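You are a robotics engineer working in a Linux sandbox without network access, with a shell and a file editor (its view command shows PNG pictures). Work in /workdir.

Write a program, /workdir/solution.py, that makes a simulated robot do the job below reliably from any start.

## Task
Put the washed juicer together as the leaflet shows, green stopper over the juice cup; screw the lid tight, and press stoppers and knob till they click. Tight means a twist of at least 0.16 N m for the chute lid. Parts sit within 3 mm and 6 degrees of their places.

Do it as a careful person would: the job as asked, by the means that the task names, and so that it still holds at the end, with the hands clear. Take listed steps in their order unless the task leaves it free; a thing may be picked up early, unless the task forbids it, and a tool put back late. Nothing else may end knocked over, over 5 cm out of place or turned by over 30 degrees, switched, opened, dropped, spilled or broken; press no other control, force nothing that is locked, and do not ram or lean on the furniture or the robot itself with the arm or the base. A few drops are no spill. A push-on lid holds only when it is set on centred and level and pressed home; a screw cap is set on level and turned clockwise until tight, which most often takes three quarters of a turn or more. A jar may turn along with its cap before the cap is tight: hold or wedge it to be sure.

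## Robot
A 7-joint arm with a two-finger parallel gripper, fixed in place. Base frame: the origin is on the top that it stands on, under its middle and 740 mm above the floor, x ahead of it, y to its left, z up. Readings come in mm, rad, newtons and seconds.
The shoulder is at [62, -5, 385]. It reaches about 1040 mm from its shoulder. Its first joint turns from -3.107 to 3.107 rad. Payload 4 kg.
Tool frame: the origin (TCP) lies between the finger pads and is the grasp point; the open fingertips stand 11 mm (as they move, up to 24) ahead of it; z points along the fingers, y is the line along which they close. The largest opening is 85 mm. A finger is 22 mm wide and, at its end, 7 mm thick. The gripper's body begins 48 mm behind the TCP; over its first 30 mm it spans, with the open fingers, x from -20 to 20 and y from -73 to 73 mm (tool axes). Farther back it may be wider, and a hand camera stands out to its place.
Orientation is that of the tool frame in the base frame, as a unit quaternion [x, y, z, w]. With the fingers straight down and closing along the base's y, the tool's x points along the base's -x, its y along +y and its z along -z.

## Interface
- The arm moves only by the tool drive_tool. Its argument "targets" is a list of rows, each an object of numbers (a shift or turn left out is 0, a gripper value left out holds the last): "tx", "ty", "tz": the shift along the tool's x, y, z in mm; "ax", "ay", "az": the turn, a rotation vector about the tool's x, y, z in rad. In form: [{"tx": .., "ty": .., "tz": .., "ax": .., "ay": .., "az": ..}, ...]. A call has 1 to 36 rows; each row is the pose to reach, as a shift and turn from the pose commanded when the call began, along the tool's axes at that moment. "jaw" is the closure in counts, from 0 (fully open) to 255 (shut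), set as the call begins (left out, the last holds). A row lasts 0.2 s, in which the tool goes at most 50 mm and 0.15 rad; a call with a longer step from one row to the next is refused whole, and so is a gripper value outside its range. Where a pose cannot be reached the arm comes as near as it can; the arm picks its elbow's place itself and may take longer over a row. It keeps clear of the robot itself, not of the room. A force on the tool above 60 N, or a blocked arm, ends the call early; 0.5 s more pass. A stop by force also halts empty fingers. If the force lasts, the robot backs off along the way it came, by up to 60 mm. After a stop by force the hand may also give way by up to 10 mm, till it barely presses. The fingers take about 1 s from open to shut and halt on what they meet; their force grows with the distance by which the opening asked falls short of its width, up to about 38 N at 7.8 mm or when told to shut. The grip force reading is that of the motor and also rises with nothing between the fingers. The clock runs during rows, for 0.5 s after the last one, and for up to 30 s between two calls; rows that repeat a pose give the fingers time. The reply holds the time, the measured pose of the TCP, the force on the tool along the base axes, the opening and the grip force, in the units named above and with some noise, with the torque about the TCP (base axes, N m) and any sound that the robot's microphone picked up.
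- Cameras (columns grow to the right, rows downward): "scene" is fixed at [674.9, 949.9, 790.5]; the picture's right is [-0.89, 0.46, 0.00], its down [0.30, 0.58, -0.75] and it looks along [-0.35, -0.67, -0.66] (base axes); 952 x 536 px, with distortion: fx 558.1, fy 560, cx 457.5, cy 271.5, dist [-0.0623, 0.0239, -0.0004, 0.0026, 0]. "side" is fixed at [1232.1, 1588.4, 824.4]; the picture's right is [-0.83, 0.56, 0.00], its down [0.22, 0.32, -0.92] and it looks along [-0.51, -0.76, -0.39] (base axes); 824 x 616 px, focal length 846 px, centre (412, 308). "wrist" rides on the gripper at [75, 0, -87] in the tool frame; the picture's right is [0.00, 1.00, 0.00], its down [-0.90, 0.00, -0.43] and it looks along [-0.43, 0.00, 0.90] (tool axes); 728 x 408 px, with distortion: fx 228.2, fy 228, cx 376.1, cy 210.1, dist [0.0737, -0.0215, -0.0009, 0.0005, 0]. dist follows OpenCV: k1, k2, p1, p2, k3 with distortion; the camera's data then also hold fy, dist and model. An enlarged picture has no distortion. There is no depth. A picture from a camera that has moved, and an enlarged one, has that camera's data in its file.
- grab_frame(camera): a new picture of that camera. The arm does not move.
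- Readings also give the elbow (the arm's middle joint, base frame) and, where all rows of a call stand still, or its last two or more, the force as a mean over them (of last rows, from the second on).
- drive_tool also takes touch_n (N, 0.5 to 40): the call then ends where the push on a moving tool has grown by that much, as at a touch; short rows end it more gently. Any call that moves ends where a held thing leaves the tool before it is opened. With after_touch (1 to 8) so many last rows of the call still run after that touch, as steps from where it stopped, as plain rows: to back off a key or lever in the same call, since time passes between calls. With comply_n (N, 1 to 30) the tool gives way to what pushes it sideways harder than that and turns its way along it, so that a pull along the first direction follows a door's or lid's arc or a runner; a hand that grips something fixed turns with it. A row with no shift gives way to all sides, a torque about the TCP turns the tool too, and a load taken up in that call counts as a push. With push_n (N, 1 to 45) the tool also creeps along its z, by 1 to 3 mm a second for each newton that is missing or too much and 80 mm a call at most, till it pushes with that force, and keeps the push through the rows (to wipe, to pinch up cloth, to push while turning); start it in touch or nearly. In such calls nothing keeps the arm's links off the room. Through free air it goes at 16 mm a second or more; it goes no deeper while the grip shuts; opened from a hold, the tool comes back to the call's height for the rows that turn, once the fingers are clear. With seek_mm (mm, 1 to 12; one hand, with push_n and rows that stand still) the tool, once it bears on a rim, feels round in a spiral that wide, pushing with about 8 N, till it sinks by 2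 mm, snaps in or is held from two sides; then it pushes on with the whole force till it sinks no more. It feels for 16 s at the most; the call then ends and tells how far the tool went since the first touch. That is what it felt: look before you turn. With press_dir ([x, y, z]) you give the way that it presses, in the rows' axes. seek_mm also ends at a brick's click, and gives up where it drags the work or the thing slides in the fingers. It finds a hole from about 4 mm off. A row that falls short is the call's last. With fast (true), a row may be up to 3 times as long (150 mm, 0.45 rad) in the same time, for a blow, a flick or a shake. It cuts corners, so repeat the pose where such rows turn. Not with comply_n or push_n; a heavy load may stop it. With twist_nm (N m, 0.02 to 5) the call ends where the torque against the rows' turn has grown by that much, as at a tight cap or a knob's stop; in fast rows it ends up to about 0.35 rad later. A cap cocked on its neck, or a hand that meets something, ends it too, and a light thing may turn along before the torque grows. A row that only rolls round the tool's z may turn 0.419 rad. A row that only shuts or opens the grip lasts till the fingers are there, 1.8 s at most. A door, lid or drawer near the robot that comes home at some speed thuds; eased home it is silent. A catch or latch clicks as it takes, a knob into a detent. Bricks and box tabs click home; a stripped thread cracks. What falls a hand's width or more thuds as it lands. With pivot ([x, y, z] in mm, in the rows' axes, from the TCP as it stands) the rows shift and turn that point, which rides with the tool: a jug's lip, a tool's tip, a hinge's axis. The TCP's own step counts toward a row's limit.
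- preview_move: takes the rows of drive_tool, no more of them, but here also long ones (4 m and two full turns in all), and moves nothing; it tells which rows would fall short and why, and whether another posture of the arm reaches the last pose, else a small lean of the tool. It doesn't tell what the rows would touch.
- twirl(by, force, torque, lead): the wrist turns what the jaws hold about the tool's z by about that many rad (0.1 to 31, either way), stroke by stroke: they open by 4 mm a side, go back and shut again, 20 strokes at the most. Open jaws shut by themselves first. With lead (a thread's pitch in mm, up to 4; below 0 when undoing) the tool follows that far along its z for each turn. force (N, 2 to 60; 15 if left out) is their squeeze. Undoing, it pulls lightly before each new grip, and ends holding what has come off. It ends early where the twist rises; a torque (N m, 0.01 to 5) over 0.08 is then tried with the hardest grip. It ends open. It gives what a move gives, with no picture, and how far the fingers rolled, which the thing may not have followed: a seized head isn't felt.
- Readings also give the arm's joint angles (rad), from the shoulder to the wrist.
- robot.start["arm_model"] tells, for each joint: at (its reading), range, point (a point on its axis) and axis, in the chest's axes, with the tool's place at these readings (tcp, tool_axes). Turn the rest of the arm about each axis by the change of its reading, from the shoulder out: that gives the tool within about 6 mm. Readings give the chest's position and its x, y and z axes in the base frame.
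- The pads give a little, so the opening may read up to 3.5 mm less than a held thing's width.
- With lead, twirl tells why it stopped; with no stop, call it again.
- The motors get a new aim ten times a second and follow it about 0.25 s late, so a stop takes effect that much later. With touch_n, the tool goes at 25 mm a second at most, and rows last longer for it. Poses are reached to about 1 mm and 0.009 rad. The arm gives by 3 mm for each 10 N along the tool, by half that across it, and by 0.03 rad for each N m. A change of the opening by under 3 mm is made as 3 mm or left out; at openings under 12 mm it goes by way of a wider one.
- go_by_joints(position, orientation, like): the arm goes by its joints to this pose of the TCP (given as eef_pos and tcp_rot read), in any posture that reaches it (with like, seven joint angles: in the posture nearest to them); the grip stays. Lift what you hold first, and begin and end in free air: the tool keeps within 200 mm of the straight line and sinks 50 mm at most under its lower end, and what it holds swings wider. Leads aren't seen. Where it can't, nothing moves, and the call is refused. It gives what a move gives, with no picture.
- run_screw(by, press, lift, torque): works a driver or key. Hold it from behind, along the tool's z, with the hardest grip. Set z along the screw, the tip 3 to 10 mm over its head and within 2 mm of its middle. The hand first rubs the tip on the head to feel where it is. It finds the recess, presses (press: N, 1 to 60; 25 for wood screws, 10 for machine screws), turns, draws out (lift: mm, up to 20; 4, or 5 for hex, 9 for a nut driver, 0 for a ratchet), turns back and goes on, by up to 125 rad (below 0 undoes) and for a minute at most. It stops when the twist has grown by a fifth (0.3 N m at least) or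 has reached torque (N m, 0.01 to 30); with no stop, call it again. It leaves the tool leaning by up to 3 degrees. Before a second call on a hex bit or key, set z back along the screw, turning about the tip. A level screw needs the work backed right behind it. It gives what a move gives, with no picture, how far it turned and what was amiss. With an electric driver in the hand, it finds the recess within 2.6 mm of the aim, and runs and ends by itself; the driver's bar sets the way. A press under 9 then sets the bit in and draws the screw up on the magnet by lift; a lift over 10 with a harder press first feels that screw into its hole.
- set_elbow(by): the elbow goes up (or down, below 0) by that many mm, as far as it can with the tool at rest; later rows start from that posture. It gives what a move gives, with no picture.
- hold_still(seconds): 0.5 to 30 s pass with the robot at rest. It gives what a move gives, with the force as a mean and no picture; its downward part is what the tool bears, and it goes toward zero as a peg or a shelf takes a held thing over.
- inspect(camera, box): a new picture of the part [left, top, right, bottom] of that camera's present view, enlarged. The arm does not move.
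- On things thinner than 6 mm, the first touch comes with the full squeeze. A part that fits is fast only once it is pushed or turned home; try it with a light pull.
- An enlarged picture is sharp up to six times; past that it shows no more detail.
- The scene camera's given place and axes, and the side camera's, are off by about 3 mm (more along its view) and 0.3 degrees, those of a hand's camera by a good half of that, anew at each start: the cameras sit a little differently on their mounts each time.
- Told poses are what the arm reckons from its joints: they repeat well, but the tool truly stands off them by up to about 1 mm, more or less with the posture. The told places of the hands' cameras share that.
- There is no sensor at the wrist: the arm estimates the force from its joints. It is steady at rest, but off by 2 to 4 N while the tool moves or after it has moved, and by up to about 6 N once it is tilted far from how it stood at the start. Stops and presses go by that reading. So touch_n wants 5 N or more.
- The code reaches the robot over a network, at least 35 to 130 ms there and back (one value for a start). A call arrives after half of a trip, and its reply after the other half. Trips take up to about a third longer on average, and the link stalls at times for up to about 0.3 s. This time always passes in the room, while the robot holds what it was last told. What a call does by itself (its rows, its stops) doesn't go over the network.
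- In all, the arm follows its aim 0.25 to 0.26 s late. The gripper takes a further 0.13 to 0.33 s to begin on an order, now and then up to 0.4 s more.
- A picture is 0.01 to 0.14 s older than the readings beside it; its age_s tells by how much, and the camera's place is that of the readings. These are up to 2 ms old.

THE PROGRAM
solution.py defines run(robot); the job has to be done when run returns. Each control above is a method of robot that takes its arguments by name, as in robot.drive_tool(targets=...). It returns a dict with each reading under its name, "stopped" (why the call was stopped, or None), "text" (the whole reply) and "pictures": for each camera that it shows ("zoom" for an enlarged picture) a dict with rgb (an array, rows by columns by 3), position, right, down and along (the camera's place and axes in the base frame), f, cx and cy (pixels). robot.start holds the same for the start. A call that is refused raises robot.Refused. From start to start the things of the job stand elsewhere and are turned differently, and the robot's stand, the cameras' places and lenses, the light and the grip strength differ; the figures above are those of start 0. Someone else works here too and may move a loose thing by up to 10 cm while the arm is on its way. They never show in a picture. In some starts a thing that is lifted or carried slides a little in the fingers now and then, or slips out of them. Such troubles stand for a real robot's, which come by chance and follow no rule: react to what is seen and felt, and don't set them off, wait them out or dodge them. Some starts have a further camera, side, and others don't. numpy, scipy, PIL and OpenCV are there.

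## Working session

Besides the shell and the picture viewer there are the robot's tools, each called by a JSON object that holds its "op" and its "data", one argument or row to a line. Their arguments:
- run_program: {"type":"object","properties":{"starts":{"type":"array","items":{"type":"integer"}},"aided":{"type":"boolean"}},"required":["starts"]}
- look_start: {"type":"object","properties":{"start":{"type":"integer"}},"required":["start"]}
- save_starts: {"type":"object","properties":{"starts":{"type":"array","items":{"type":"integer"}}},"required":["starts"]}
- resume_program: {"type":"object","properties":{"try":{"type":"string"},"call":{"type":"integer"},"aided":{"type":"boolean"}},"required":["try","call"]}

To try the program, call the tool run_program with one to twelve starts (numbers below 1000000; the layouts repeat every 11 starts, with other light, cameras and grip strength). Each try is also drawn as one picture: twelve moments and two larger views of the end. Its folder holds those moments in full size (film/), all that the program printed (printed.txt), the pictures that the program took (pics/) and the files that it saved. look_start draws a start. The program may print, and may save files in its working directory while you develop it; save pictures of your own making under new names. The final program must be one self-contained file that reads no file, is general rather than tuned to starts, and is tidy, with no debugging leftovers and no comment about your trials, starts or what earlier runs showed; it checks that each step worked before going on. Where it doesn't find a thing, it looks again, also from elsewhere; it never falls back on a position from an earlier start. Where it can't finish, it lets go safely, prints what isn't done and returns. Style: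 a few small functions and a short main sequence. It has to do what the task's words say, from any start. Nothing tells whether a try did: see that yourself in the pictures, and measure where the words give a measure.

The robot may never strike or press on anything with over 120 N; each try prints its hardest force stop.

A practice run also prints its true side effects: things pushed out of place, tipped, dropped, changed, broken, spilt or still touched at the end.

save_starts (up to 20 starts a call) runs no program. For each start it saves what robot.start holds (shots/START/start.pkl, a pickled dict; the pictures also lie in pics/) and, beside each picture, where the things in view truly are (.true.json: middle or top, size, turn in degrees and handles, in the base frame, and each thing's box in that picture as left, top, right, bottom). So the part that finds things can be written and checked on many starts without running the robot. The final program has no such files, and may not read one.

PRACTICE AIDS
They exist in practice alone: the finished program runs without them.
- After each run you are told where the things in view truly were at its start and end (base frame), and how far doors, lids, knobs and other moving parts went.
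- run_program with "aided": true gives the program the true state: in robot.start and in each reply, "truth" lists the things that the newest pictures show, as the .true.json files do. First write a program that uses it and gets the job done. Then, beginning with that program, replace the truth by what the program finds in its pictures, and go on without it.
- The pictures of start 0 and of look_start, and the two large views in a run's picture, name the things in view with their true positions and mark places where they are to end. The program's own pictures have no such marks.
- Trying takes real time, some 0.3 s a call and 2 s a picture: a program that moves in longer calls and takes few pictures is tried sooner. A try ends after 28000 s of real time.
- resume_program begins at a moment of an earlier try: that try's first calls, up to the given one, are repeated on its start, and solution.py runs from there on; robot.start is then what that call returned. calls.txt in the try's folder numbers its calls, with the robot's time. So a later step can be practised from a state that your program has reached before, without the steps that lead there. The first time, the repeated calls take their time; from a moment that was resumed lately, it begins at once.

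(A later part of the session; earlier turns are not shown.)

```bash
cd /workdir; cat src/10_geometry.py src/20_shapes.py
```

```text
"""Puts the slow juicer together in the order of its leaflet. Lengths are in mm, angles in rad."""
import re
from dataclasses import dataclass, field
from functools import cached_property

import cv2
import numpy as np
from scipy import ndimage
from scipy.optimize import least_squares
from scipy.spatial.transform import Rotation

# ---------------------------------------------------------------- poses (4 x 4 matrices, single or stacked)

X, Y, Z = np.eye(3)


class Trouble(Exception):
    """A step did not work out."""


def pose(turn=(0, 0, 0), at=(0, 0, 0)):
    """The pose with this rotation vector and place."""
    turn, at = np.broadcast_arrays(np.asarray(turn, float), np.asarray(at, float))
    result = np.zeros(turn.shape[:-1] + (4, 4))
    result[..., :3, :3] = Rotation.from_rotvec(turn.reshape(-1, 3).copy()).as_matrix().reshape(turn.shape + (3,))
    result[..., :3, 3], result[..., 3, 3] = at, 1
    return result


def about(axis, angle):
    return pose(np.multiply.outer(angle, axis))


def shift(offset):
    return pose(at=offset)


def place_of(frame):
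    return frame[..., :3, 3]


def axis_of(frame):
    return frame[..., :3, 2]


def turn_of(frame):
    return Rotation.from_matrix(frame[..., :3, :3]).as_rotvec()


def carry(frame, points):
    """Points given in a frame, in the axes that the frame is given in."""
    return points @ np.swapaxes(frame[..., :3, :3], -1, -2) + (frame[..., None, :3, 3] if frame.ndim > 2 else frame[:3, 3])


def length(vectors):
    return np.linalg.norm(vectors, axis=-1)


def unit(vectors):
    return vectors / np.maximum(length(vectors), 1e-9)[..., None]


def angle_between(a, b):
    return np.arccos(np.clip(np.sum(a * b, -1), -1, 1))


def combinations(*values):
    return [grid.ravel() for grid in np.meshgrid(*values, indexing="ij")]


def full_turn(count):
    return np.arange(count) * 2 * np.pi / count


def box_distance(points, low, high):
    outside = np.maximum(np.subtract(low, points), np.subtract(points, high))
    return length(np.maximum(outside, 0)) + np.minimum(outside.max(-1), 0)


inverse = np.linalg.inv


# ---------------------------------------------------------------- shapes

class Lathe:
    """A solid of revolution. Its outline runs out along the bottom and up the outside, as (radius, height) corners.

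    A word among the corners names the colour of the faces from there on."""

    def __init__(self, *outline, at=(0, 0)):
        corners, self.colours, colour = [], [], None
        for entry in outline:
            if isinstance(entry, str):
                colour = entry
            else:
                self.colours += [colour] if corners else []
                corners.append(entry)
        self.colours.append(colour)
        self.start = np.array(corners, float)
        self.step = np.roll(self.start, -1, 0) - self.start
        self.normal = unit(self.step[:, ::-1] * [1, -1])
        self.at = np.array([*at, 0.0])
        self.radius, self.top = self.start.max(0)
        self.corners = self.points(np.repeat(self.start, 24, 0), np.tile(full_turn(24), len(self.start)))

    @cached_property
    def depth_map(self):
        """Signed distance to the surface over radius and height, in half millimetres, with 80 mm around it."""
        filled = np.zeros((int(2 * self.top) + 321, int(2 * self.radius) + 161), np.uint8)
        cv2.fillPoly(filled, [np.round((self.start + [0, 80]) * 2).astype(np.int32)], 1)
        return (ndimage.distance_transform_edt(1 - filled) - ndimage.distance_transform_edt(filled)) / 2

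    def distance(self, points):
        x, y, z = np.moveaxis(points - self.at, -1, 0)
        rows, columns = self.depth_map.shape
        return self.depth_map[np.clip(2 * z + 160.5, 0, rows - 1).astype(int), np.minimum(2 * np.hypot(x, y) + 0.5, columns - 1).astype(int)]

    def points(self, outline, angles):
        """The points at these places of the outline and these angles round the axis."""
        return np.c_[outline[:, 0] * np.cos(angles), outline[:, 0] * np.sin(angles), outline[:, 1]] + self.at

    def hides(self, points, eye):
        """Which points the solid hides from an eye."""
        origin, ray = points - self.at, unit(eye - points)
        rise = np.where(abs(self.step[:, 1]) < 0.01, 0.01, self.step[:, 1])
        slope = self.step[:, 0] / rise
        reach, growth = self.start[:, 0] + slope * (origin[:, 2:] - self.start[:, 1]), slope * ray[:, 2:]
        a = np.sum(ray[:, :2] ** 2, 1)[:, None] - growth ** 2 + 1e-12
        b = np.sum(ray[:, :2] * origin[:, :2], 1)[:, None] - reach * growth
        square = b ** 2 - a * (np.sum(origin[:, :2] ** 2, 1)[:, None] - reach ** 2)
        root = np.sqrt(np.maximum(square, 0))
        runs = np.stack([root - b, -root - b]) / a
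        share = (origin[:, 2:] + runs * ray[:, 2:] - self.start[:, 1]) / rise
        return np.any((square > 0) & (runs > 0.5) & (share >= 0) & (share <= 1), (0, 2))

    def rims(self, eye, spacing):
        """Points, tangents and weights along the circles at the corners. Mere creases count less than outlines."""
        counts = np.where(self.start[:, 0] > 0, np.ceil(2 * np.pi * self.start[:, 0] / spacing), 0).astype(int)
        corner = np.repeat(np.arange(len(counts)), counts)
        angles = np.concatenate([full_turn(count) for count in counts if count])
        points = self.points(self.start[corner], angles)
        faces_eye = [np.sum((self.points(self.normal[face], angles) - self.at) * (eye - points), 1) > 0 for face in (corner - 1, corner)]
        painted = np.array(self.colours) != np.roll(self.colours, 1)
        bend = 1 - np.sum(self.normal * np.roll(self.normal, 1, 0), 1)
        weights = np.where((faces_eye[0] != faces_eye[1]) | painted[corner], 1.0, 0.4 * np.minimum(bend[corner], 1))
        front = faces_eye[0] | faces_eye[1]
        return points[front], np.c_[-np.sin(angles), np.cos(angles), 0 * angles][front], weights[front]

    def limbs(self, eye, spacing):
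        """Points, tangents and weights along the lines where the outer faces turn away from an eye."""
        x, y, z = eye - self.at
        cosine = (self.start[:, 0] + self.step[:, 0] / np.maximum(self.step[:, 1], 1e-6) * (z - self.start[:, 1])) / (np.hypot(x, y) + 1e-6)
        counts = np.where((self.step[:, 1] > 2) & (abs(cosine) < 1), np.ceil(length(self.step) / spacing), 0).astype(int)
        face = np.tile(np.repeat(np.arange(len(counts)), counts), 2)
        shares = np.tile(np.concatenate([(np.arange(count) + 0.5) / max(count, 1) for count in counts]), 2)
        angles = np.arctan2(y, x) + np.arccos(cosine[face]) * np.repeat([1, -1], counts.sum())
        points = self.points(self.start[face] + shares[:, None] * self.step[face] + 0.03 * self.normal[face], angles)
        return points, unit(self.points(self.step[face], angles) - self.at), np.ones(len(face))

    def skin(self, spacing):
        """Points spread evenly over the surface, their normals and their colours."""
        areas = 2 * np.pi * (self.start[:, 0] + self.step[:, 0] / 2) * length(self.step)
        edges = np.r_[0, np.cumsum(areas)]
        marks = np.arange(spacing ** 2 / 2, edges[-1], spacing ** 2)
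        face = np.searchsorted(edges, marks) - 1
        angles = np.arange(len(face)) * np.pi * (3 - np.sqrt(5))
        outline = self.start[face] + ((marks - edges[face]) / areas[face])[:, None] * self.step[face]
        return self.points(outline + 0.03 * self.normal[face], angles), self.points(self.normal[face], angles) - self.at, np.array(self.colours)[face]


class Box:
    def __init__(self, low, high):
        self.low, self.high, self.corners = low, high, np.transpose(combinations(*zip(low, high)))

    def distance(self, points):
        return box_distance(points, self.low, self.high)


class Shape:
    """Lathes that stand side by side on one frame; bulk holds further solids that only count as obstacles."""

    def __init__(self, *lathes, bulk=()):
        self.lathes, self.solids = lathes, (*lathes, *bulk)
        self.round = not any(lathe.at.any() for lathe in lathes[1:])
        self.radius, self.height = lathes[0].radius, max(lathe.top for lathe in lathes)
        self.corners = np.vstack([solid.corners for solid in self.solids])
        self.middle = lathes[0].at + Z * self.height / 2
        self.size = length(self.corners - self.middle).max()

    @cached_property
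    def colour(self):
        """The most vivid of its colours."""
        return max(self.lathes[0].colours, key=lambda colour: np.hypot(*COLOURS[colour][0][:2]))

    @cached_property
    def core(self):
        """The part of the shape that is the same all round."""
        return self if self.round else Shape(self.lathes[0])

    def distance(self, points):
        return np.min([solid.distance(points) for solid in self.solids], 0)

    def hides(self, points, eye):
        return np.any([lathe.hides(points, eye) for lathe in self.lathes], 0)

    def edges(self, eye):
        """The points, tangents and weights of the edges that an eye sees, all in the shape's own frame."""
        pieces = [kind(eye, np.sqrt(self.size) * 0.6) for lathe in self.lathes for kind in (lathe.rims, lathe.limbs)]
        points, tangents, weights = (np.concatenate(column) for column in zip(*pieces))
        seen = ~self.hides(points, eye)
        return points[seen], tangents[seen], weights[seen]

    @cached_property
    def skin(self):
        return [np.concatenate(column) for column in zip(*(lathe.skin(np.sqrt(self.radius * self.height) / 4) for lathe in self.lathes))]

    def patches(self, eye):
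        """The points of the surface that an eye sees well, and their colours."""
        points, normals, colours = self.skin
        facing = np.sum(normals * unit(eye - points), 1) > 0.3
        points, colours = points[facing], colours[facing]
        seen = ~self.hides(points, eye)
        return points[seen], colours[seen]


def cup_shape(colour):
    return Shape(Lathe(colour, (0, 0), (27, 0), (28, 1), (29.7, 85), (27.7, 85), (26, 3), (0, 3)))


def stopper_shape(colour):
    return Shape(Lathe(colour, (0, 0), (3.5, 0), (5, 1.5), (5, 12.5), (7, 12.5), (9, 14.5), (9, 25), (7, 27), (0, 27)))


def socket(colour, x):
    return Lathe(colour, (5.1, 22), (9.5, 22), (9.5, 34), (6.8, 34), (5.1, 32.5), at=(x, 0))


def cup_ring(x):
    return Lathe("grey", (28.8, 8), (32.4, 8), (32.4, 12.2), (30.2, 12.2), (28.8, 10.2), at=(x, 0))


BASE = Shape(Lathe("red", (0, 8), (61, 8), (57.3, 110), "black", (57.1, 115.7), "grey", (57.1, 126.5), (54.7, 126.5), (52.7, 123.5),
                   (52.7, 115.7), "black", (5, 115.7), "metal", (5, 146), (2.8, 152), (0, 152)),
             cup_ring(100), cup_ring(-100),
             Lathe("grey", (10.6, 8), (14, 8), (14, 35.7), (12, 35.7), (10.6, 33.8), at=(-122, 55)),
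             Lathe("metal", (0, 8), (4.3, 8), (4.3, 21), (2.9, 23.8), (0, 23.8), at=(122, 55)),
             bulk=[Box((-145, -75, 0), (145, 75, 8))])
STAND = Shape(Lathe("white", (5.5, 0), (10, 0), (10, 10), (7, 10), (5.5, 8.5)))
KNOB = Shape(Lathe("metal", (0, 15), (4.3, 15), (4.3, 1.5), (5.8, 0), (11.9, 0), (12.8, 1), (12.8, 14), (12.3, 14.8), (11.4, 18.3), (9, 19.1), (0, 19.1)))
BRUSH = Shape(Lathe("white", (0, 0), (8.5, 0), (10, 1.5), (10, 50), (5, 68), "green", (8, 68), (8, 96), (0, 96)))
SIEVE = Shape(Lathe("metal", (0, 0), (21, 0), (21, 2.5), (25.7, 20), "green", (29.8, 20), (29.8, 30), (23.8, 30), (22.9, 29), (22.9, 20),
                    "metal", (18.5, 2), (0, 2)))
DRUM = Shape(Lathe("smoke", (12.2, 0), (51.8, 0), (51.8, 55), (48.9, 55), (48.9, 3), (12.2, 3)), socket("green", 81), socket("yellow", -81),
             bulk=[Box((50, -18, 2), (94, 18, 22)), Box((-94, -18, 2), (-50, 18, 22))])
SEAL = Shape(Lathe("orange", (7.3, 0), (10.2, 0), (11.7, 1.5), (11.7, 18.5), (10.2, 20), (7.3, 20), (5.7, 18.4), (5.7, 1.6)))
WIPER = Shape(Lathe("grey", (39.8, 53), (46.4, 53), (46.4, 64.8), (45.1, 66), (41.5, 66), (39.8, 64.3)),
              Lathe("grey", (39.5, 0), (47.5, 0), (47.5, 7.8), (46.2, 9), (41.4, 9), (39.5, 7.2)),
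              bulk=[Lathe((40, 9), (47.5, 9), (47.5, 52), (40, 52))])
STRAINER = Shape(Lathe("black", (12.7, 0), (37.5, 0), (37.5, 3), "metal", (38, 4), (38, 70), "black", (38.7, 70), (38.7, 79), (36.3, 79),
                       (34.6, 77), (35.8, 3), (12.7, 3)))
AUGER = Shape(Lathe("brown", (0, 20), (7, 20), (7, 0), (29, 0), (32.7, 4), (28, 21), (9.5, 52), (8.9, 53), (8.9, 70.3), (7, 72), (0, 72)))
LID = Shape(Lathe("black", (52.3, 0), (55.5, 0), (55.5, 13), "smoke", (54.3, 13), (54.3, 45), (22.3, 45), (22.3, 85), (20, 85), (20, 112),
                  (17, 112), (17, 42), (52.3, 42)))
HOPPER = Shape(Lathe("red", (20.6, 0), (23.5, 0), (23.5, 17), (47.8, 40), (43.3, 40), (20.6, 18.3)))
PUSHER = Shape(Lathe("black", (0, 0), (13.8, 0), (16, 2.2), (16, 56), (20, 56), (20, 91.5), (17.5, 94), (0, 94)))

SHAPES = {  # large and plain ones first: what has been found can no longer be mistaken for something else
    "base": BASE, "hopper": HOPPER, "lid": LID, "drum": DRUM, "strainer": STRAINER, "pulp cup": cup_shape("black"), "pusher": PUSHER,
    "auger": AUGER, "wiper": WIPER, "sieve": SIEVE, "brush": BRUSH, "seal": SEAL, "green stopper": stopper_shape("green"),
    "yellow stopper": stopper_shape("yellow"), "juice cup": cup_shape("clear"), "stand": STAND, "other stand": STAND, "knob": KNOB}
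```

```bash
cd /workdir; cat src/30_vision.py src/40_arm.py
```

```text
# ---------------------------------------------------------------- pictures

MAT_COLOUR = np.array([135, 153, 165])
COLOURS = {  # the usual log(red / green), log(blue / green) and log(brightness / the mat's), and how much they vary
    "black": ((-0.03, 0.03, -1.2), (0.15, 0.15, 0.45)), "smoke": ((0, -0.03, -0.62), (0.08, 0.08, 0.25)),
    "grey": ((-0.01, 0, -0.2), (0.06, 0.06, 0.5)), "white": ((-0.02, -0.01, 0), (0.06, 0.06, 0.45)),
    "metal": ((-0.04, 0.01, -0.1), (0.09, 0.09, 0.6)), "clear": ((-0.07, 0.03, -0.1), (0.12, 0.12, 0.35)),
    "green": ((-0.4, -0.65, -0.3), (0.2, 0.33, 0.7)), "yellow": ((0.18, -0.9, -0.1), (0.14, 0.35, 0.6)),
    "orange": ((0.52, -0.5, -0.1), (0.18, 0.24, 0.6)), "red": ((1.1, -0.08, -0.4), (0.38, 0.2, 0.6)),
    "brown": ((0.28, -0.25, -0.8), (0.14, 0.17, 0.45))}


def likeness(tones, colours):
    """How much each tone looks like the colour named, from 0 to 1."""
    usual, spread = np.moveaxis(np.array([COLOURS[colour] for colour in colours], np.float32).reshape(-1, 2, 3), 1, 0)
    return np.exp(-0.5 * np.sum(((tones - usual) / spread) ** 2, -1))


class View:
    """A picture without distortion and the pose of its camera. One from the hand's camera also knows the arm."""

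    def __init__(self, picture, arm=None):
        self.rgb, self.f, self.centre = picture["rgb"], picture["f"], np.array([picture["cx"], picture["cy"]]) - 0.5
        if picture.get("dist") is not None:
            lens = np.array([[self.f, 0, picture["cx"]], [0, picture["fy"], picture["cy"]], [0, 0, 1]])
            self.rgb = cv2.undistort(self.rgb, lens, np.asarray(picture["dist"], float))
        axes = np.c_[picture["right"], picture["down"], picture["along"]]
        self.told = pose(Rotation.from_matrix(axes).as_rotvec(), picture["position"])
        self.arm, self.opening = arm, arm and arm.opening
        self.size = np.array(self.rgb.shape[1::-1])

    @property
    def camera(self):
        return self.told @ self.arm.camera_error if self.arm else self.told

    def project(self, points):
        camera = self.camera
        seen = (points - place_of(camera)) @ camera[:3, :3]
        return self.centre + self.f * seen[..., :2] / np.maximum(seen[..., 2:], 1)

    def project_shifted(self, points, offsets, free):
        """The columns and rows of the points for each offset, and whether they lie in the free part of the picture."""
        camera = self.camera
        seen, moves = np.float32((points - place_of(camera)) @ camera[:3, :3]), np.float32(offsets @ camera[:3, :3])
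        x, y, z = (moves[:, None, axis] + seen[:, axis] for axis in range(3))
        zoom = np.float32(self.f) / np.maximum(z, 1)
        x, y = x * zoom + np.float32(self.centre[0]), y * zoom + np.float32(self.centre[1])
        return x, y, lookup(self.unexplained(()) if free is None else free, x, y) > 0.5

    def unexplained(self, things):
        """The picture as ones, with zeros at its border and over these things."""
        free = np.zeros(self.rgb.shape[:2], np.float32)
        free[3:-3, 3:-3] = 1
        for thing in things:
            for solid in thing.shape.solids:
                outline = cv2.convexHull(self.project(carry(thing.frame, solid.corners)).round().astype(np.int32))
                cv2.polylines(cv2.fillConvexPoly(free, outline, 0), [outline], True, 0, 5)
        return free

    def holds(self, pixels, margin=3):
        x, y = np.moveaxis(pixels, -1, 0)
        return (x > margin) & (y > margin) & (x < self.size[0] - 1 - margin) & (y < self.size[1] - 1 - margin)

    def scale(self, point):
        """Pixels per millimetre at a point."""
        return self.f / max((point - place_of(self.camera)) @ axis_of(self.camera), 30)

    def shows(self, points, others):
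        """Which points neither the fingers nor the other things hide."""
        eye = place_of(self.camera)
        centres, radii = finger_spheres(self.opening)
        centres, rays = carry(self.told @ inverse(CAMERA), centres) - eye, unit(points - eye)
        along = rays @ centres.T
        hidden = np.any((np.sum(centres ** 2, 1) - along ** 2 < (radii + 1.5) ** 2) & (along < length(points - eye)[:, None] + 4), 1)
        for thing in others:
            near = length(np.cross(rays, thing.middle - eye)) < thing.shape.size
            if near.any():
                own = inverse(thing.frame)
                hidden[near] |= thing.shape.hides(carry(own, points[near]), carry(own, eye))
        return ~hidden

    def outline(self, thing, others):
        """The thing's visible edge points in its own frame, the edges' normals in the picture, and weights."""
        points, tangents, weights = thing.shape.edges(carry(inverse(thing.frame), place_of(self.camera)))
        placed = carry(thing.frame, points)
        run = self.project(carry(thing.frame, points + tangents)) - self.project(placed)
        weights = weights * np.minimum(length(run) / self.scale(thing.middle), 1)
        seen = self.shows(placed, others)
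        return points[seen], (unit(run)[:, ::-1] * [1, -1])[seen], weights[seen]

    @cached_property
    def smooth(self):
        """The picture with less grain, and with the colour cast taken out."""
        return cv2.GaussianBlur((self.rgb * self.arm.gains).astype(np.float32), (0, 0), 1.2)

    @cached_property
    def tones(self):
        red, green, blue = np.moveaxis(np.log(self.smooth + 8), -1, 0)
        return np.dstack([red - green, blue - green, np.maximum(np.max([red, green, blue], 0) - np.log(np.float32(MAT_COLOUR[2])), -1.4)])

    @cached_property
    def edge_distances(self):
        """The distance to the nearest edge, for eight directions of its normal, one picture below the other."""
        dx, dy = (cv2.Sobel(self.smooth, cv2.CV_32F, *order, scale=8) for order in ((1, 0), (0, 1)))
        edges = cv2.Canny(dx.astype(np.int16), dy.astype(np.int16), 64, 128, L2gradient=True) > 0
        angles = np.arctan2(2 * np.sum(dx * dy, 2), np.sum(dx ** 2 - dy ** 2, 2)) / 2
        return np.vstack([cv2.distanceTransform(np.uint8(~edges | (abs(np.sin(angles - angle)) > 0.4)), cv2.DIST_L2, 3)
                          for angle in full_turn(8) / 2])


def lookup(image, x, y):
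    """The image's values at these columns and rows."""
    x_rows, y_rows = (np.resize(np.float32(values), (x.size // 1024 + 1, 1024)) for values in (x, y))
    values = cv2.remap(image, x_rows, y_rows, cv2.INTER_LINEAR)
    return values.reshape(-1, *image.shape[2:])[:x.size].reshape(x.shape + image.shape[2:])


def sample(image, pixels):
    return lookup(image, pixels[..., 0], pixels[..., 1])


def find_mat(view):
    """The pose and the half sides of the blue mat in a picture of the whole table, or None."""
    red, _, blue = np.moveaxis(cv2.blur(view.rgb, (3, 3)) + 5.0, -1, 0)
    blueness = np.log(blue / red)
    mask = (blueness > np.median(blueness) + 0.2) & (blue > 0.5 * np.median(view.rgb))
    x, y = np.meshgrid(np.arange(-400, 1200, 4.0), np.arange(-1000, 1000, 4.0))
    seen = sample(mask.astype(np.float32), view.project(np.stack([x, y, np.full_like(x, MAT_TOP)], -1))) > 0.5
    seen = ndimage.binary_opening(seen, np.ones((5, 5)))
    labels, count = ndimage.label(ndimage.binary_dilation(seen, iterations=10))
    if not count:
        return None
    inside = seen & (labels == 1 + np.argmax(np.bincount(labels[seen])[1:]))
    middle, sides, angle = cv2.minAreaRect(np.c_[x[inside], y[inside]].astype(np.float32))
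    mat = pose(Z * np.radians(angle + (90 if sides[1] > sides[0] else 0)), (*middle, 0))
    if carry(inverse(mat), SHOULDER)[1] < 0:
        mat = mat @ about(Z, np.pi)
    return mat, np.sort(sides)[::-1] / 2


# ---------------------------------------------------------------- the arm and the hand

SHOULDER, UPPER_ARM, FOREARM, HAND = np.array([60.0, 0.0, 385.0]), 420.9, 314.5, 309.6
JOINT_LOW, JOINT_HIGH = np.array([[-3.0, -0.5, -3.0, 0.3, -3.0, -2.0, -3.0], [3.0, 2.1, 3.0, 2.5, 3.0, 2.0, 3.0]])
POINTING_DOWN = about(Y, np.pi)
CAMERA = pose(at=(75, 0, -87.4)) @ about(Y, -0.445) @ about(Z, np.pi / 2)
FULLY_OPEN = 85.0
POLE = np.array([-15.0, 155.0])


def tip_reach(opening):
    """How far the fingertips stand ahead of the TCP: they swing forward as they close."""
    return 57.15 * np.sqrt(1 - (opening / 114.3 - 0.103) ** 2) - 32.8


def mirrored(spheres):
    spheres = np.vstack([spheres, np.array(spheres) * [1, -1, 1, 1]])
    return spheres[:, :3], spheres[:, 3]


def joined(*spheres):
    return [np.concatenate(column) for column in zip(*spheres)]


def finger_spheres(opening):
    """Centres and radii of spheres that fill the fingers and their links."""
    side, tip = opening / 2, tip_reach(opening)
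    finger = [(x, side + 3.5, tip - back, 3.5) for x in (-7.5, 0, 7.5) for back in (3.5, 10, 17, 25, 34)]
    finger += [(x, side + out, tip - 1, 1) for x in (-10, 0, 10) for out in (1, 6)]
    finger += [(x, side + 9, tip - back, 4.5) for x in (-3.5, 3.5) for back in (10.5, 20, 31)]
    finger += [(x, side + out, tip - back, 10) for x in (-6, 6) for out, back in ((10, 46), (21, 51))]
    finger += [(0, side * share + out, (tip - 51) * share - back, 17) for share, out, back in ((0.6, 35, 36), (0.2, 48, 70))]
    return mirrored(finger)


def hand_spheres(opening):
    """Spheres that fill the whole hand. Those behind the fingers include room to spare."""
    body = [(0, 0, -67, 20), (-42, 0, -100, 27), (55, 0, -115, 18), (0, 0, -275, 58), (0, 0, -HAND, 62)]
    body = np.array(body + [(0, 0, -back, 46) for back in (120, 155, 195, 235)])
    return joined(finger_spheres(opening), mirrored([(0, 18, -80, 23), (85, 8, -100, 26), (58, 22, -152, 30)]), (body[:, :3], body[:, 3]))


def tool_pose(joints):
    q = np.moveaxis(joints, -1, 0)
    return (shift(SHOULDER) @ about(Z, q[0]) @ about(Y, q[1]) @ about(Z, -q[2]) @ shift(Z * UPPER_ARM) @ about(Y, q[3]) @ shift(Z * FOREARM)
            @ about(Z, -q[4]) @ about(Y, q[5]) @ about(Z, np.pi - q[6]) @ shift(Z * HAND))


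def ball_joint(turn, sign):
    """The angles about z, y and z that make up a turn; the middle one has the given sign."""
    return (np.arctan2(sign * turn[..., 1, 2], sign * turn[..., 0, 2]), sign * np.arccos(np.clip(turn[..., 2, 2], -1, 1)),
            np.arctan2(sign * turn[..., 2, 1], -sign * turn[..., 2, 0]))


def postures(tools, near=None):
    """For each tool pose the easiest joint angles, and how awkward they are (infinite where it is out of reach)."""
    wrist = place_of(tools) - axis_of(tools) * HAND - SHOULDER
    span = length(wrist)
    elbow = np.arccos(np.clip((span ** 2 - UPPER_ARM ** 2 - FOREARM ** 2) / (2 * UPPER_ARM * FOREARM), -1, 1))
    lean = np.arccos(wrist[:, 2] / span) - np.arctan2(FOREARM * np.sin(elbow), UPPER_ARM + FOREARM * np.cos(elbow))
    elbow_up, bend = about(Z, np.arctan2(wrist[:, 1], wrist[:, 0])) @ about(Y, lean), about(Y, elbow)
    options, costs = [], []
    for swivel in (0, 0.4, -0.4):
        upper = pose(unit(wrist) * swivel) @ elbow_up
        first, second, third = ball_joint(upper, np.where(upper[:, 2, 0] > 0, -1, 1))
        rest = np.swapaxes(upper @ bend, 1, 2) @ tools @ about(Z, np.pi)
        clear_of_pole = length(SHOULDER[:2] + axis_of(upper)[:, :2] * UPPER_ARM - POLE) > 105
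        for sign in (1, -1):
            fifth, sixth, seventh = ball_joint(rest, sign)
            joints = np.c_[first, second, -third, elbow, -fifth, sixth, -seventh]
            room = np.minimum(joints - JOINT_LOW, JOINT_HIGH - joints)
            cost = 1.5 * abs(swivel) + 0.15 * abs(fifth) + np.sum(np.maximum(0, 1 - room / [0.4, 0.3, 0.4, 0.2, 0.4, 0.3, 0.6]) ** 2, 1) * 2
            options.append(joints)
            costs.append(np.where((room.min(1) > 0) & clear_of_pole, cost + (0 if near is None else joint_travel(joints, near)), np.inf))
    best, index = np.argmin(costs, 0), np.arange(len(tools))
    return np.array(options)[best, index], np.array(costs)[best, index]


def joint_travel(a, b):
    return 0.25 * length(a - b)


def straight(start, end, steps):
    """Poses along the straight way from one pose to another, the last one included."""
    shares = np.arange(1, steps + 1)[:, None] / steps
    return shift(shares * (place_of(end) - place_of(start))) @ start @ pose(shares * turn_of(inverse(start) @ end))


def paced(path, step, turn):
    """A path cut into rows of at most this length and turn, which start and end gently."""
    efforts = np.maximum(length(np.diff(place_of(path), axis=0)) / step, length(turn_of(inverse(path[:-1]) @ path[1:])) / turn)
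    marks = np.r_[0, np.cumsum(efforts + 1e-9)]
    strides = np.ones(int(np.ceil(marks[-1] + (1.0 if marks[-1] > 2 else 0))))
    strides[[0, -1]] = 0.5
    positions = np.interp(np.cumsum(strides) / strides.sum() * marks[-1], marks, np.arange(len(path)))
    index = np.minimum(positions.astype(int), len(path) - 2)
    shares = (positions - index)[:, None]
    return (shift(shares * (place_of(path[index + 1]) - place_of(path[index]))) @ path[index]
            @ pose(shares * turn_of(inverse(path[index]) @ path[index + 1])))


class Arm:
    """The robot's calls in terms of poses in the base frame, with the latest readings."""

    def __init__(self, robot):
        self.robot = robot
        self.camera_error, self.gains = np.eye(4), np.ones(3)
        self.load = None  # the thing in the fingers, in the tool's frame
        self.read(robot.start)

    def read(self, reply):
        self.tool = pose(Rotation.from_quat(reply["tcp_rot"]).as_rotvec(), reply["eef_pos"])
        self.joints, self.elbow, self.opening = np.array(reply["joint angles"]), np.array(reply["elbow"]), reply["grip_width"]
        self.force, self.torque = np.array(reply["force"]), np.array(reply["torque"])
        self.text, self.stopped = reply["text"], reply["stopped"]
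        if self.load and "left the tool" in (self.stopped or ""):
            self.load = None
            raise Trouble("it slipped out of the fingers")

    def load_spheres(self):
        points = self.load.corners[::2] if self.load else np.zeros((0, 3))
        return points, np.full(len(points), 2.0)

    def drive(self, poses, **options):
        """Sends the poses as rows, until they end or a call is stopped."""
        for first in range(0, len(poses), 36):
            steps = inverse(self.tool) @ poses[first:first + 36]
            rows = [dict(zip(("tx", "ty", "tz", "ax", "ay", "az"), row.tolist())) for row in np.c_[place_of(steps), turn_of(steps)]]
            self.read(self.robot.drive_tool(targets=rows, **options))
            if self.stopped:
                break

    def follow(self, path, **options):
        """Goes along a path through free air, briskly if the hand is empty."""
        self.drive(paced(path, *((38, 0.12) if self.load else (70, 0.24))), fast=not self.load, **options)
        if self.stopped:
            raise Trouble(self.stopped)

    def glide(self, goal, step=25, **options):
        self.drive(paced(np.array([self.tool, goal]), step, 0.1), **options)

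    def home_in(self, goal):
        """Goes to a pose nearby as exactly as the arm can."""
        for _ in range(3):
            if self.miss(goal) > 0.6:
                self.glide(goal)

    def miss(self, goal):
        """How far the tool is from a pose, counting a turn by what it moves at 100 mm."""
        return length(place_of(goal) - place_of(self.tool)) + 100 * length(turn_of(inverse(self.tool) @ goal))

    def set_jaw(self, opening):
        self.drive(self.tool[None], jaw=jaw_counts(opening))

    def raise_elbow(self):
        """Brings the elbow back over the line from the shoulder to the wrist if it has swung out."""
        wrist = place_of(self.tool) - axis_of(self.tool) * HAND - SHOULDER
        if abs(np.cross(unit(wrist * [1, 1, 0]), self.elbow - SHOULDER)[2]) > 90:
            self.read(self.robot.set_elbow(by=200))

    def go_by_joints(self, goal, joints):
        self.read(self.robot.go_by_joints(position=place_of(goal).tolist(), like=joints.tolist(),
                                          orientation=Rotation.from_matrix(goal[:3, :3]).as_quat().tolist()))

    def picture(self, points, zoom=6):
        """An enlarged picture from the hand's camera that holds these points."""
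        lens = self.robot.start["pictures"]["wrist"]
        seen = carry(inverse(self.tool @ CAMERA), points)
        pixels = seen[:, :2] / np.maximum(seen[:, 2:], 20) * lens["f"] + [lens["cx"], lens["cy"]]
        frame = np.array(lens["rgb"].shape[1::-1])
        half = frame / 2 * np.clip(np.max(np.ptp(np.clip(pixels, 0, frame), axis=0) / frame), 1 / zoom, 0.9)
        middle = np.clip((np.clip(pixels.min(0), 0, frame) + np.clip(pixels.max(0), 0, frame)) / 2, half, frame - half)
        reply = self.robot.inspect(camera="wrist", box=np.r_[middle - half, middle + half].round().astype(int).tolist())
        return View(reply["pictures"]["zoom"], self)


def jaw_counts(opening):
    return int(np.clip(round(255 * (1 - opening / FULLY_OPEN)), 0, 255))
```

```bash
cd /workdir; cat src/50_world.py src/60_fit.py
```

```text
# ---------------------------------------------------------------- the table and free ways over it

MAT_TOP = 12.0


@dataclass(eq=False)
class Thing:
    shape: Shape
    frame: np.ndarray

    @property
    def middle(self):
        return carry(self.frame, self.shape.middle)

    @property
    def corners(self):
        return carry(self.frame, self.shape.corners)

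    def distance(self, points):
        return self.shape.distance(carry(inverse(self.frame), points))


class Table:
    """What is known of the mat and of the things on and around it. The mat's y points towards the robot."""

    def __init__(self, mat, half):
        self.mat, self.half, self.things, self.fitted = mat, half, {}, []

    def others(self, name):
        return [thing for other, thing in self.things.items() if other != name]

    def levels(self, spot, radius):
        """The heights that the ground has near a spot."""
        outside = box_distance(carry(inverse(self.mat), spot)[:2], -self.half, self.half)
        return np.array([MAT_TOP] * int(outside < radius) + [0.0] * int(outside > -radius))

    def vacant_ground(self, things):
        """A fine grid of places on and around the mat, and which of them these things leave free."""
        x, y = np.meshgrid(*(np.arange(-half - 170, half + 170, 3.0) for half in self.half))
        places = carry(self.mat, np.dstack([x, y, MAT_TOP * ((abs(x) < self.half[0]) & (abs(y) < self.half[1]))]))
        vacant = self.room_distance(places) > 0
        for thing in things:
            vacant &= length(places[..., :2] - thing.middle[:2]) > thing.shape.radius
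        return places, vacant

    def ground_distance(self, points):
        on_mat = carry(inverse(self.mat), points)
        return np.minimum(points[..., 2], box_distance(on_mat, [*-self.half, -50], [*self.half, MAT_TOP]))

    def room_distance(self, points):
        """The distance to the robot's own stand, to the wall, and to the strip behind the mat where the leaflet leans."""
        x, y, z = np.moveaxis(carry(inverse(self.mat), points), -1, 0)
        leaflet = np.maximum(np.maximum(self.half[1] + 25 + 0.35 * z - y, z - 275), 35 - x)
        column = np.maximum(length(points[..., :2] - SHOULDER[:2]) - 55, z - 440)
        pole = length(points[..., :2] - POLE) - 40
        return np.min([leaflet, column, pole, box_distance(points, (-110, -145, 0), (120, 245, 105)), x + self.half[0] + 230], 0)

    def clearance(self, frames, spheres, skip=None):
        """For each frame, how far the spheres that ride on it stay from everything but the skipped thing."""
        centres, radii = spheres
        points = carry(frames, centres)
        gaps = np.minimum(self.room_distance(points), self.ground_distance(points))
        for thing in self.others(skip):
            near = np.sum((points - thing.middle) ** 2, -1) < (thing.shape.size + radii + 25) ** 2
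            gaps[near] = np.minimum(gaps[near], thing.distance(points[near]))
        return np.min(gaps - radii, -1)


def raised(tool, spheres, height):
    """A tool pose lifted till its spheres are above a height, and drawn in towards the shoulder as far as the reach demands."""
    lifted = shift(Z * max(0, height - np.min(carry(tool, spheres[0])[:, 2] - spheres[1]))) @ tool
    wrist = place_of(lifted) - axis_of(lifted) * HAND - SHOULDER
    reach = np.clip(length(wrist[:2]), *np.sqrt(np.maximum(np.array([265, 718]) ** 2 - wrist[2] ** 2, 120 ** 2)))
    return shift(np.r_[unit(wrist[:2]) * reach - wrist[:2], 0]) @ lifted


def swing(start, end, first, last):
    """The tool's way from one pose to another when the joints go evenly from the first angles to the last."""
    shares = np.linspace(0, 1, 17)[:, None]
    path = tool_pose(first + shares * (last - first))
    path = shift((1 - shares) * (place_of(start) - place_of(path[0])) + shares * (place_of(end) - place_of(path[-1]))) @ path
    path[:, 2, 3] = np.interp(shares[:, 0], (0, 1), (start[2, 3], end[2, 3]))
    return np.concatenate([start[None], path[1:-1], end[None]])


def route(arm, table, goal, spheres):
    """The lowest way to a pose that keeps well clear of everything: up and across, then down. Also the joint angles between the two."""
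    best = None
    for height in range(140, 420, 40):
        up, over = raised(arm.tool, spheres, height), raised(goal, spheres, height)
        first = postures(up[None], arm.joints)[0][0]
        last = postures(over[None], postures(goal[None], arm.joints)[0][0])[0][0]
        across, down = np.concatenate([arm.tool[None], straight(arm.tool, up, 6), swing(up, over, first, last)]), straight(over, goal, 6)
        path = np.concatenate([across, down])
        gaps = table.clearance(path, spheres)
        wanted = [min(gaps[end], 20) - 2 + 0.03 * length(place_of(path) - place_of(path[end])) ** 1.3 for end in (0, -1)]
        spare = np.min(gaps - np.minimum(np.min(wanted, 0), 20) * np.r_[np.full(7, 0.3), np.ones(17), np.full(6, 0.3)])
        if best is None or spare > best[0] + 1:
            best = spare, across, last
        if spare >= 0:
            break
    return best[1:]


def travel(arm, table, goal, opening=None):
    """Takes the hand, with what it holds, to a pose over the things in its way."""
    spheres = joined(hand_spheres(max(arm.opening, opening or 0)), arm.load_spheres())
    path, joints = route(arm, table, goal, spheres)
    arm.follow(path, **({} if opening is None else {"jaw": jaw_counts(opening)}))
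    if arm.miss(path[-1]) > 8 or length(arm.joints[4:] - joints[4:]) > 2:
        arm.go_by_joints(path[-1], joints)
    arm.raise_elbow()
    if arm.miss(goal) > 8:
        arm.follow(np.array([arm.tool, goal]))
    if arm.miss(goal) > 8:
        raise Trouble("the arm does not get there")


def viewpoint(arm, table, target, distance, side=Z, across=None):
    """A tool pose from which the camera looks at a target from about that side, with the fingers out of the way.

    The picture's long side lies along the direction named across, if there is one."""
    azimuth, tilt, roll = combinations(full_turn(12), [0, 0.2, 0.4, 0.6, 0.8], full_turn(16))
    sights = shift(target) @ about(Z, azimuth) @ about(Y, tilt) @ about(Z, roll - azimuth + np.arctan2(*table.mat[1::-1, 0]))
    tools = sights @ shift(Z * distance) @ POINTING_DOWN @ about(X, -0.21) @ inverse(CAMERA)
    cost = postures(tools, arm.joints)[1] + 3 * angle_between(axis_of(sights), unit(side))
    if across is not None:
        cost += 8 * (1 - abs(tools[:, :3, 1] @ across))
    spheres = hand_spheres(FULLY_OPEN)
    cost += np.maximum(0, 25 - table.clearance(tools, spheres))
    cost += np.maximum(0, 130 - np.min(carry(tools, spheres[0])[..., 2] - spheres[1], 1))
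    if not np.isfinite(cost.min()):
        raise Trouble("no place to look from")
    return tools[np.argmin(cost)]

# ---------------------------------------------------------------- fitting shapes to pictures

def edge_offsets(view, pixels, normals, reach):
    """How far along its normal the likeliest edge lies from each pixel, and how clear it is (0 to 1)."""
    steps = np.arange(-np.ceil(2.5 * reach) - 2, np.ceil(2.5 * reach) + 3)
    profiles = sample(view.smooth, pixels[:, None] + steps[:, None] * normals[:, None])
    slopes = length(profiles[:, 2:] - profiles[:, :-2]) / 2
    before, here, after = slopes[:, :-2], slopes[:, 1:-1], slopes[:, 2:]
    clarity = np.where((here > before) & (here >= after), here ** 2 / (here ** 2 + 12), 0)
    best = np.arange(len(pixels)), np.argmax(clarity * np.sqrt(here) * np.exp(-0.5 * (steps[2:-2] / reach) ** 2), 1)
    between = 0.5 * (before - after)[best] / np.minimum((before - 2 * here + after)[best], -1e-6)
    return steps[2:-2][best[1]] + np.clip(between, -0.5, 0.5), clarity[best]


def edge_equations(view, thing, others, pivot, reach):
    """Weighted equations for the turn and shift of a thing about a pivot, and of the camera, that bring its edges onto the picture's."""
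    points, normals, weights = view.outline(thing, others)
    points = carry(thing.frame, points)
    pixels, scale = view.project(points), view.scale(thing.middle)
    reach = max(reach * scale, 1.0)
    offsets, clarity = edge_offsets(view, pixels, normals, reach)
    weights = np.sqrt(view.holds(pixels, 2 + reach) * weights * clarity / (1 + (2 * offsets / reach) ** 2)) / (1.5 + 0.7 * scale)
    seen = carry(inverse(view.camera), points)
    pull = view.f / seen[:, 2:] * np.c_[normals, -np.sum(normals * seen[:, :2], 1) / seen[:, 2]]
    own_pull = pull @ (inverse(view.camera) @ pivot)[:3, :3]
    return np.c_[np.cross(carry(inverse(pivot), points), own_pull), own_pull, -np.cross(seen, pull), -pull, offsets] * weights[:, None]


def refine(thing, views, others, slack, pivot=None, reach=3.0, camera_slack=(0,) * 6):
    """The thing with its edges drawn onto those of the pictures.

    Slack tells how far it may turn about and shift along the pivot's axes; reach, how far off its edges may be."""
    pivot = shift(thing.middle) if pivot is None else pivot
    slack, change, first, arm = np.r_[slack, camera_slack], np.zeros(12), inverse(pivot) @ thing.frame, views[0].arm
    error, views = arm.camera_error, showing(views, thing)
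    for step in np.geomspace(reach, 0.5, 9) if views else ():
        equations = np.vstack([edge_equations(view, thing, others, pivot @ pose(change[:3], change[3:6]), step) for view in views])
        rates = equations[:, :12] * slack
        change += slack * np.linalg.solve(rates.T @ rates + np.eye(12), rates.T @ equations[:, 12] - change / (slack + 1e-12))
        thing, arm.camera_error = Thing(thing.shape, pivot @ pose(change[:3], change[3:6]) @ first), error @ pose(change[6:9], change[9:])
    return thing


def showing(views, thing):
    return [view for view in views if view.holds(view.project(thing.middle), -0.5 * thing.shape.size * view.scale(thing.middle))]


def tally(view, thing, others, tolerance, offsets, free=None):
    """For each shift of a thing: how much of its edges a picture shows, how much it could show, and the same for its colours."""
    most = 2000 if len(offsets) == 1 else 60
    points, normals, weights = view.outline(thing, others)
    skip = len(points) // most + 1
    x, y, held = view.project_shifted(carry(thing.frame, points[::skip]), offsets, free)
    direction = np.float32(np.round(np.arctan2(normals[::skip, 1], normals[::skip, 0]) / np.pi * 8) % 8)
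    misses = lookup(view.edge_distances, x, y + direction * len(view.rgb)) / np.float32(1 + tolerance * view.scale(thing.middle))
    edges = [(held * np.maximum(0, 1 - misses ** 2)) @ weights[::skip] * skip, held @ weights[::skip] * skip]
    points, colours = thing.shape.patches(carry(inverse(thing.frame), place_of(view.camera)))
    skip = 3 * len(points) // most + 1
    points, colours = carry(thing.frame, points[::skip]), colours[::skip]
    x, y, held = view.project_shifted(points, offsets, free)
    weights = skip * view.shows(points, others) * [1 + 5 * np.hypot(*COLOURS[colour][0][:2]) for colour in colours]
    return np.array(edges + [(held * likeness(lookup(view.tones, x, y), colours)) @ weights, held @ weights])


def rating(tallies):
    """A mark from 0 to 1 for the edges and colours that are borne out; little evidence counts against them."""
    return tallies[0] / (tallies[1] + 10) * np.sqrt(tallies[2] / (tallies[3] + 3))


def agreement(thing, views, others, tolerance=1.5, offsets=np.zeros((1, 3))):
    """How well the pictures bear out a thing when it is shifted by each offset."""
    return rating(sum((tally(view, thing, others, tolerance, offsets) for view in showing(views, thing)), np.zeros((4, len(offsets)))))


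def peaks(heat, places, radius, count):
    heat = (heat * (heat == ndimage.maximum_filter(heat, int(radius / 2) + 3))).ravel()
    best = np.argsort(-heat)[:count]
    return places.reshape(-1, 3)[best[heat[best] > 0.5 * heat.max()]]


def upright_spots(shape, views, others, places, vacant):
    """The places where the pictures look most like the shape standing."""
    tallies = np.zeros((4, *vacant.shape))
    for view in views:
        inside, below = vacant & view.holds(view.project(places + shape.middle), 0), np.r_[place_of(view.camera)[:2], MAT_TOP]
        tallies[:, inside] += tally(view, Thing(shape.core, shift(below)), [], 3, places[inside] - below, view.unexplained(others))
    return peaks(rating(tallies), places, shape.radius, 5)


def coloured_spots(shape, views, others, places, vacant):
    """The places where the pictures show the shape's colour, and edges that cross, which nothing else explains."""
    heat, cover = np.zeros((2, *vacant.shape))
    for view in views:
        free, pixels = view.unexplained(others), view.project(places + Z * min(shape.height / 2, shape.radius))
        window = (int(2 * shape.size * view.f / view.camera[2, 3]) + 1,) * 2
        edges = [cv2.blur(free * (part == 0), window) for part in np.split(view.edge_distances, 8)]
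        crossing = np.sqrt(np.maximum(np.max(np.minimum(edges[:4], edges[4:]), 0), 0))
        heat += view.holds(pixels) * sample(crossing * cv2.blur(free * likeness(view.tones, [shape.colour]), window), pixels)
        cover += view.holds(pixels)
    return peaks(ndimage.gaussian_filter(heat / (cover + 0.5), shape.size / 12) * vacant, places, shape.size, 4)


def turned(core, shape, views):
    """A shape on its core, turned so that the details on its sides match the pictures best."""
    details = [Shape(lathe) for lathe in shape.lathes[1:]]
    frames = core.frame @ about(Z, full_turn(90))
    return Thing(shape, max(frames, key=lambda frame: sum(agreement(Thing(detail, frame), views, [core], 4)[0] for detail in details)))


def lying(shape, views, table, spot):
    """The leaning and lying poses near a spot that match the pictures best, roughly."""
    step, levels = 2 + shape.radius / 20, table.levels(spot, shape.size + 15)
    span = step * np.arange(-np.ceil(4 + shape.size / 12), np.ceil(4 + shape.size / 12) + 1)
    offsets = np.transpose(combinations(span, span, levels - levels[0]))
    azimuth, tilt = combinations(full_turn(24), [0.3, 0.6, 0.9, 1.2, np.pi / 2, 1.85, 2.1])
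    found = []
    for turn in [*(about(Z, azimuth) @ about(Y, tilt)), about(Y, np.pi)]:
        frame = shift(np.r_[(spot - carry(turn, shape.middle))[:2], levels[0] - carry(turn, shape.corners)[:, 2].min()]) @ turn
        scores = agreement(Thing(shape, frame), views, [], step, offsets)
        found.append((scores.max(), Thing(shape, shift(offsets[np.argmax(scores)]) @ frame)))
    return [thing for _, thing in sorted(found, key=lambda entry: -entry[0])[:6]]


def settle(thing, views, others, reach=3.0):
    """A loose thing refined; one that stands stays level on its ground."""
    if axis_of(thing.frame)[2] > 0.9999:
        return refine(thing, views, others, (0, 0, 0.1, 5, 5, 0), reach=reach)
    thing = refine(thing, views, others, (0.2, 0.2, 0.2, 5, 5, 2), reach=reach)
    return Thing(thing.shape, thing.frame @ about(Z, np.arctan2(-thing.frame[2, 1], -thing.frame[2, 0]) * thing.shape.round))


def overlap(thing, other):
    depth = -np.min(other.shape.distance(carry(inverse(other.frame) @ thing.frame, thing.shape.skin[0])))
    return depth > 2 or length(thing.middle - other.middle) < 0.8 * other.shape.radius


def best_of(guesses, views, others):
    things = [settle(thing, views, others) for thing in guesses]
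    scored = [(agreement(thing, views, others)[0], thing) for thing in things if not any(overlap(thing, other) for other in others)]
    return max(scored + [(0, None)], key=lambda entry: entry[0])


def search(name, views, table):
    """How well a thing matches the pictures at best, and in which pose."""
    shape, others = SHAPES[name], table.others(name)
    ground = table.vacant_ground(others)
    best = best_of([Thing(shape.core, shift(spot)) for spot in upright_spots(shape, views, others, *ground)], views, others)
    if not shape.round:
        return best_of([turned(best[1], shape, views)] if best[1] else [], views, others)
    for spot in coloured_spots(shape, views, others, *ground) if best[0] < SURE else ():
        score, thing = best_of(lying(shape, views, table, spot), views, others)
        best = (score, thing) if score > 1.1 * best[0] else best
        if best[0] > SURE:
            break
    return best


SURE = 0.55
```

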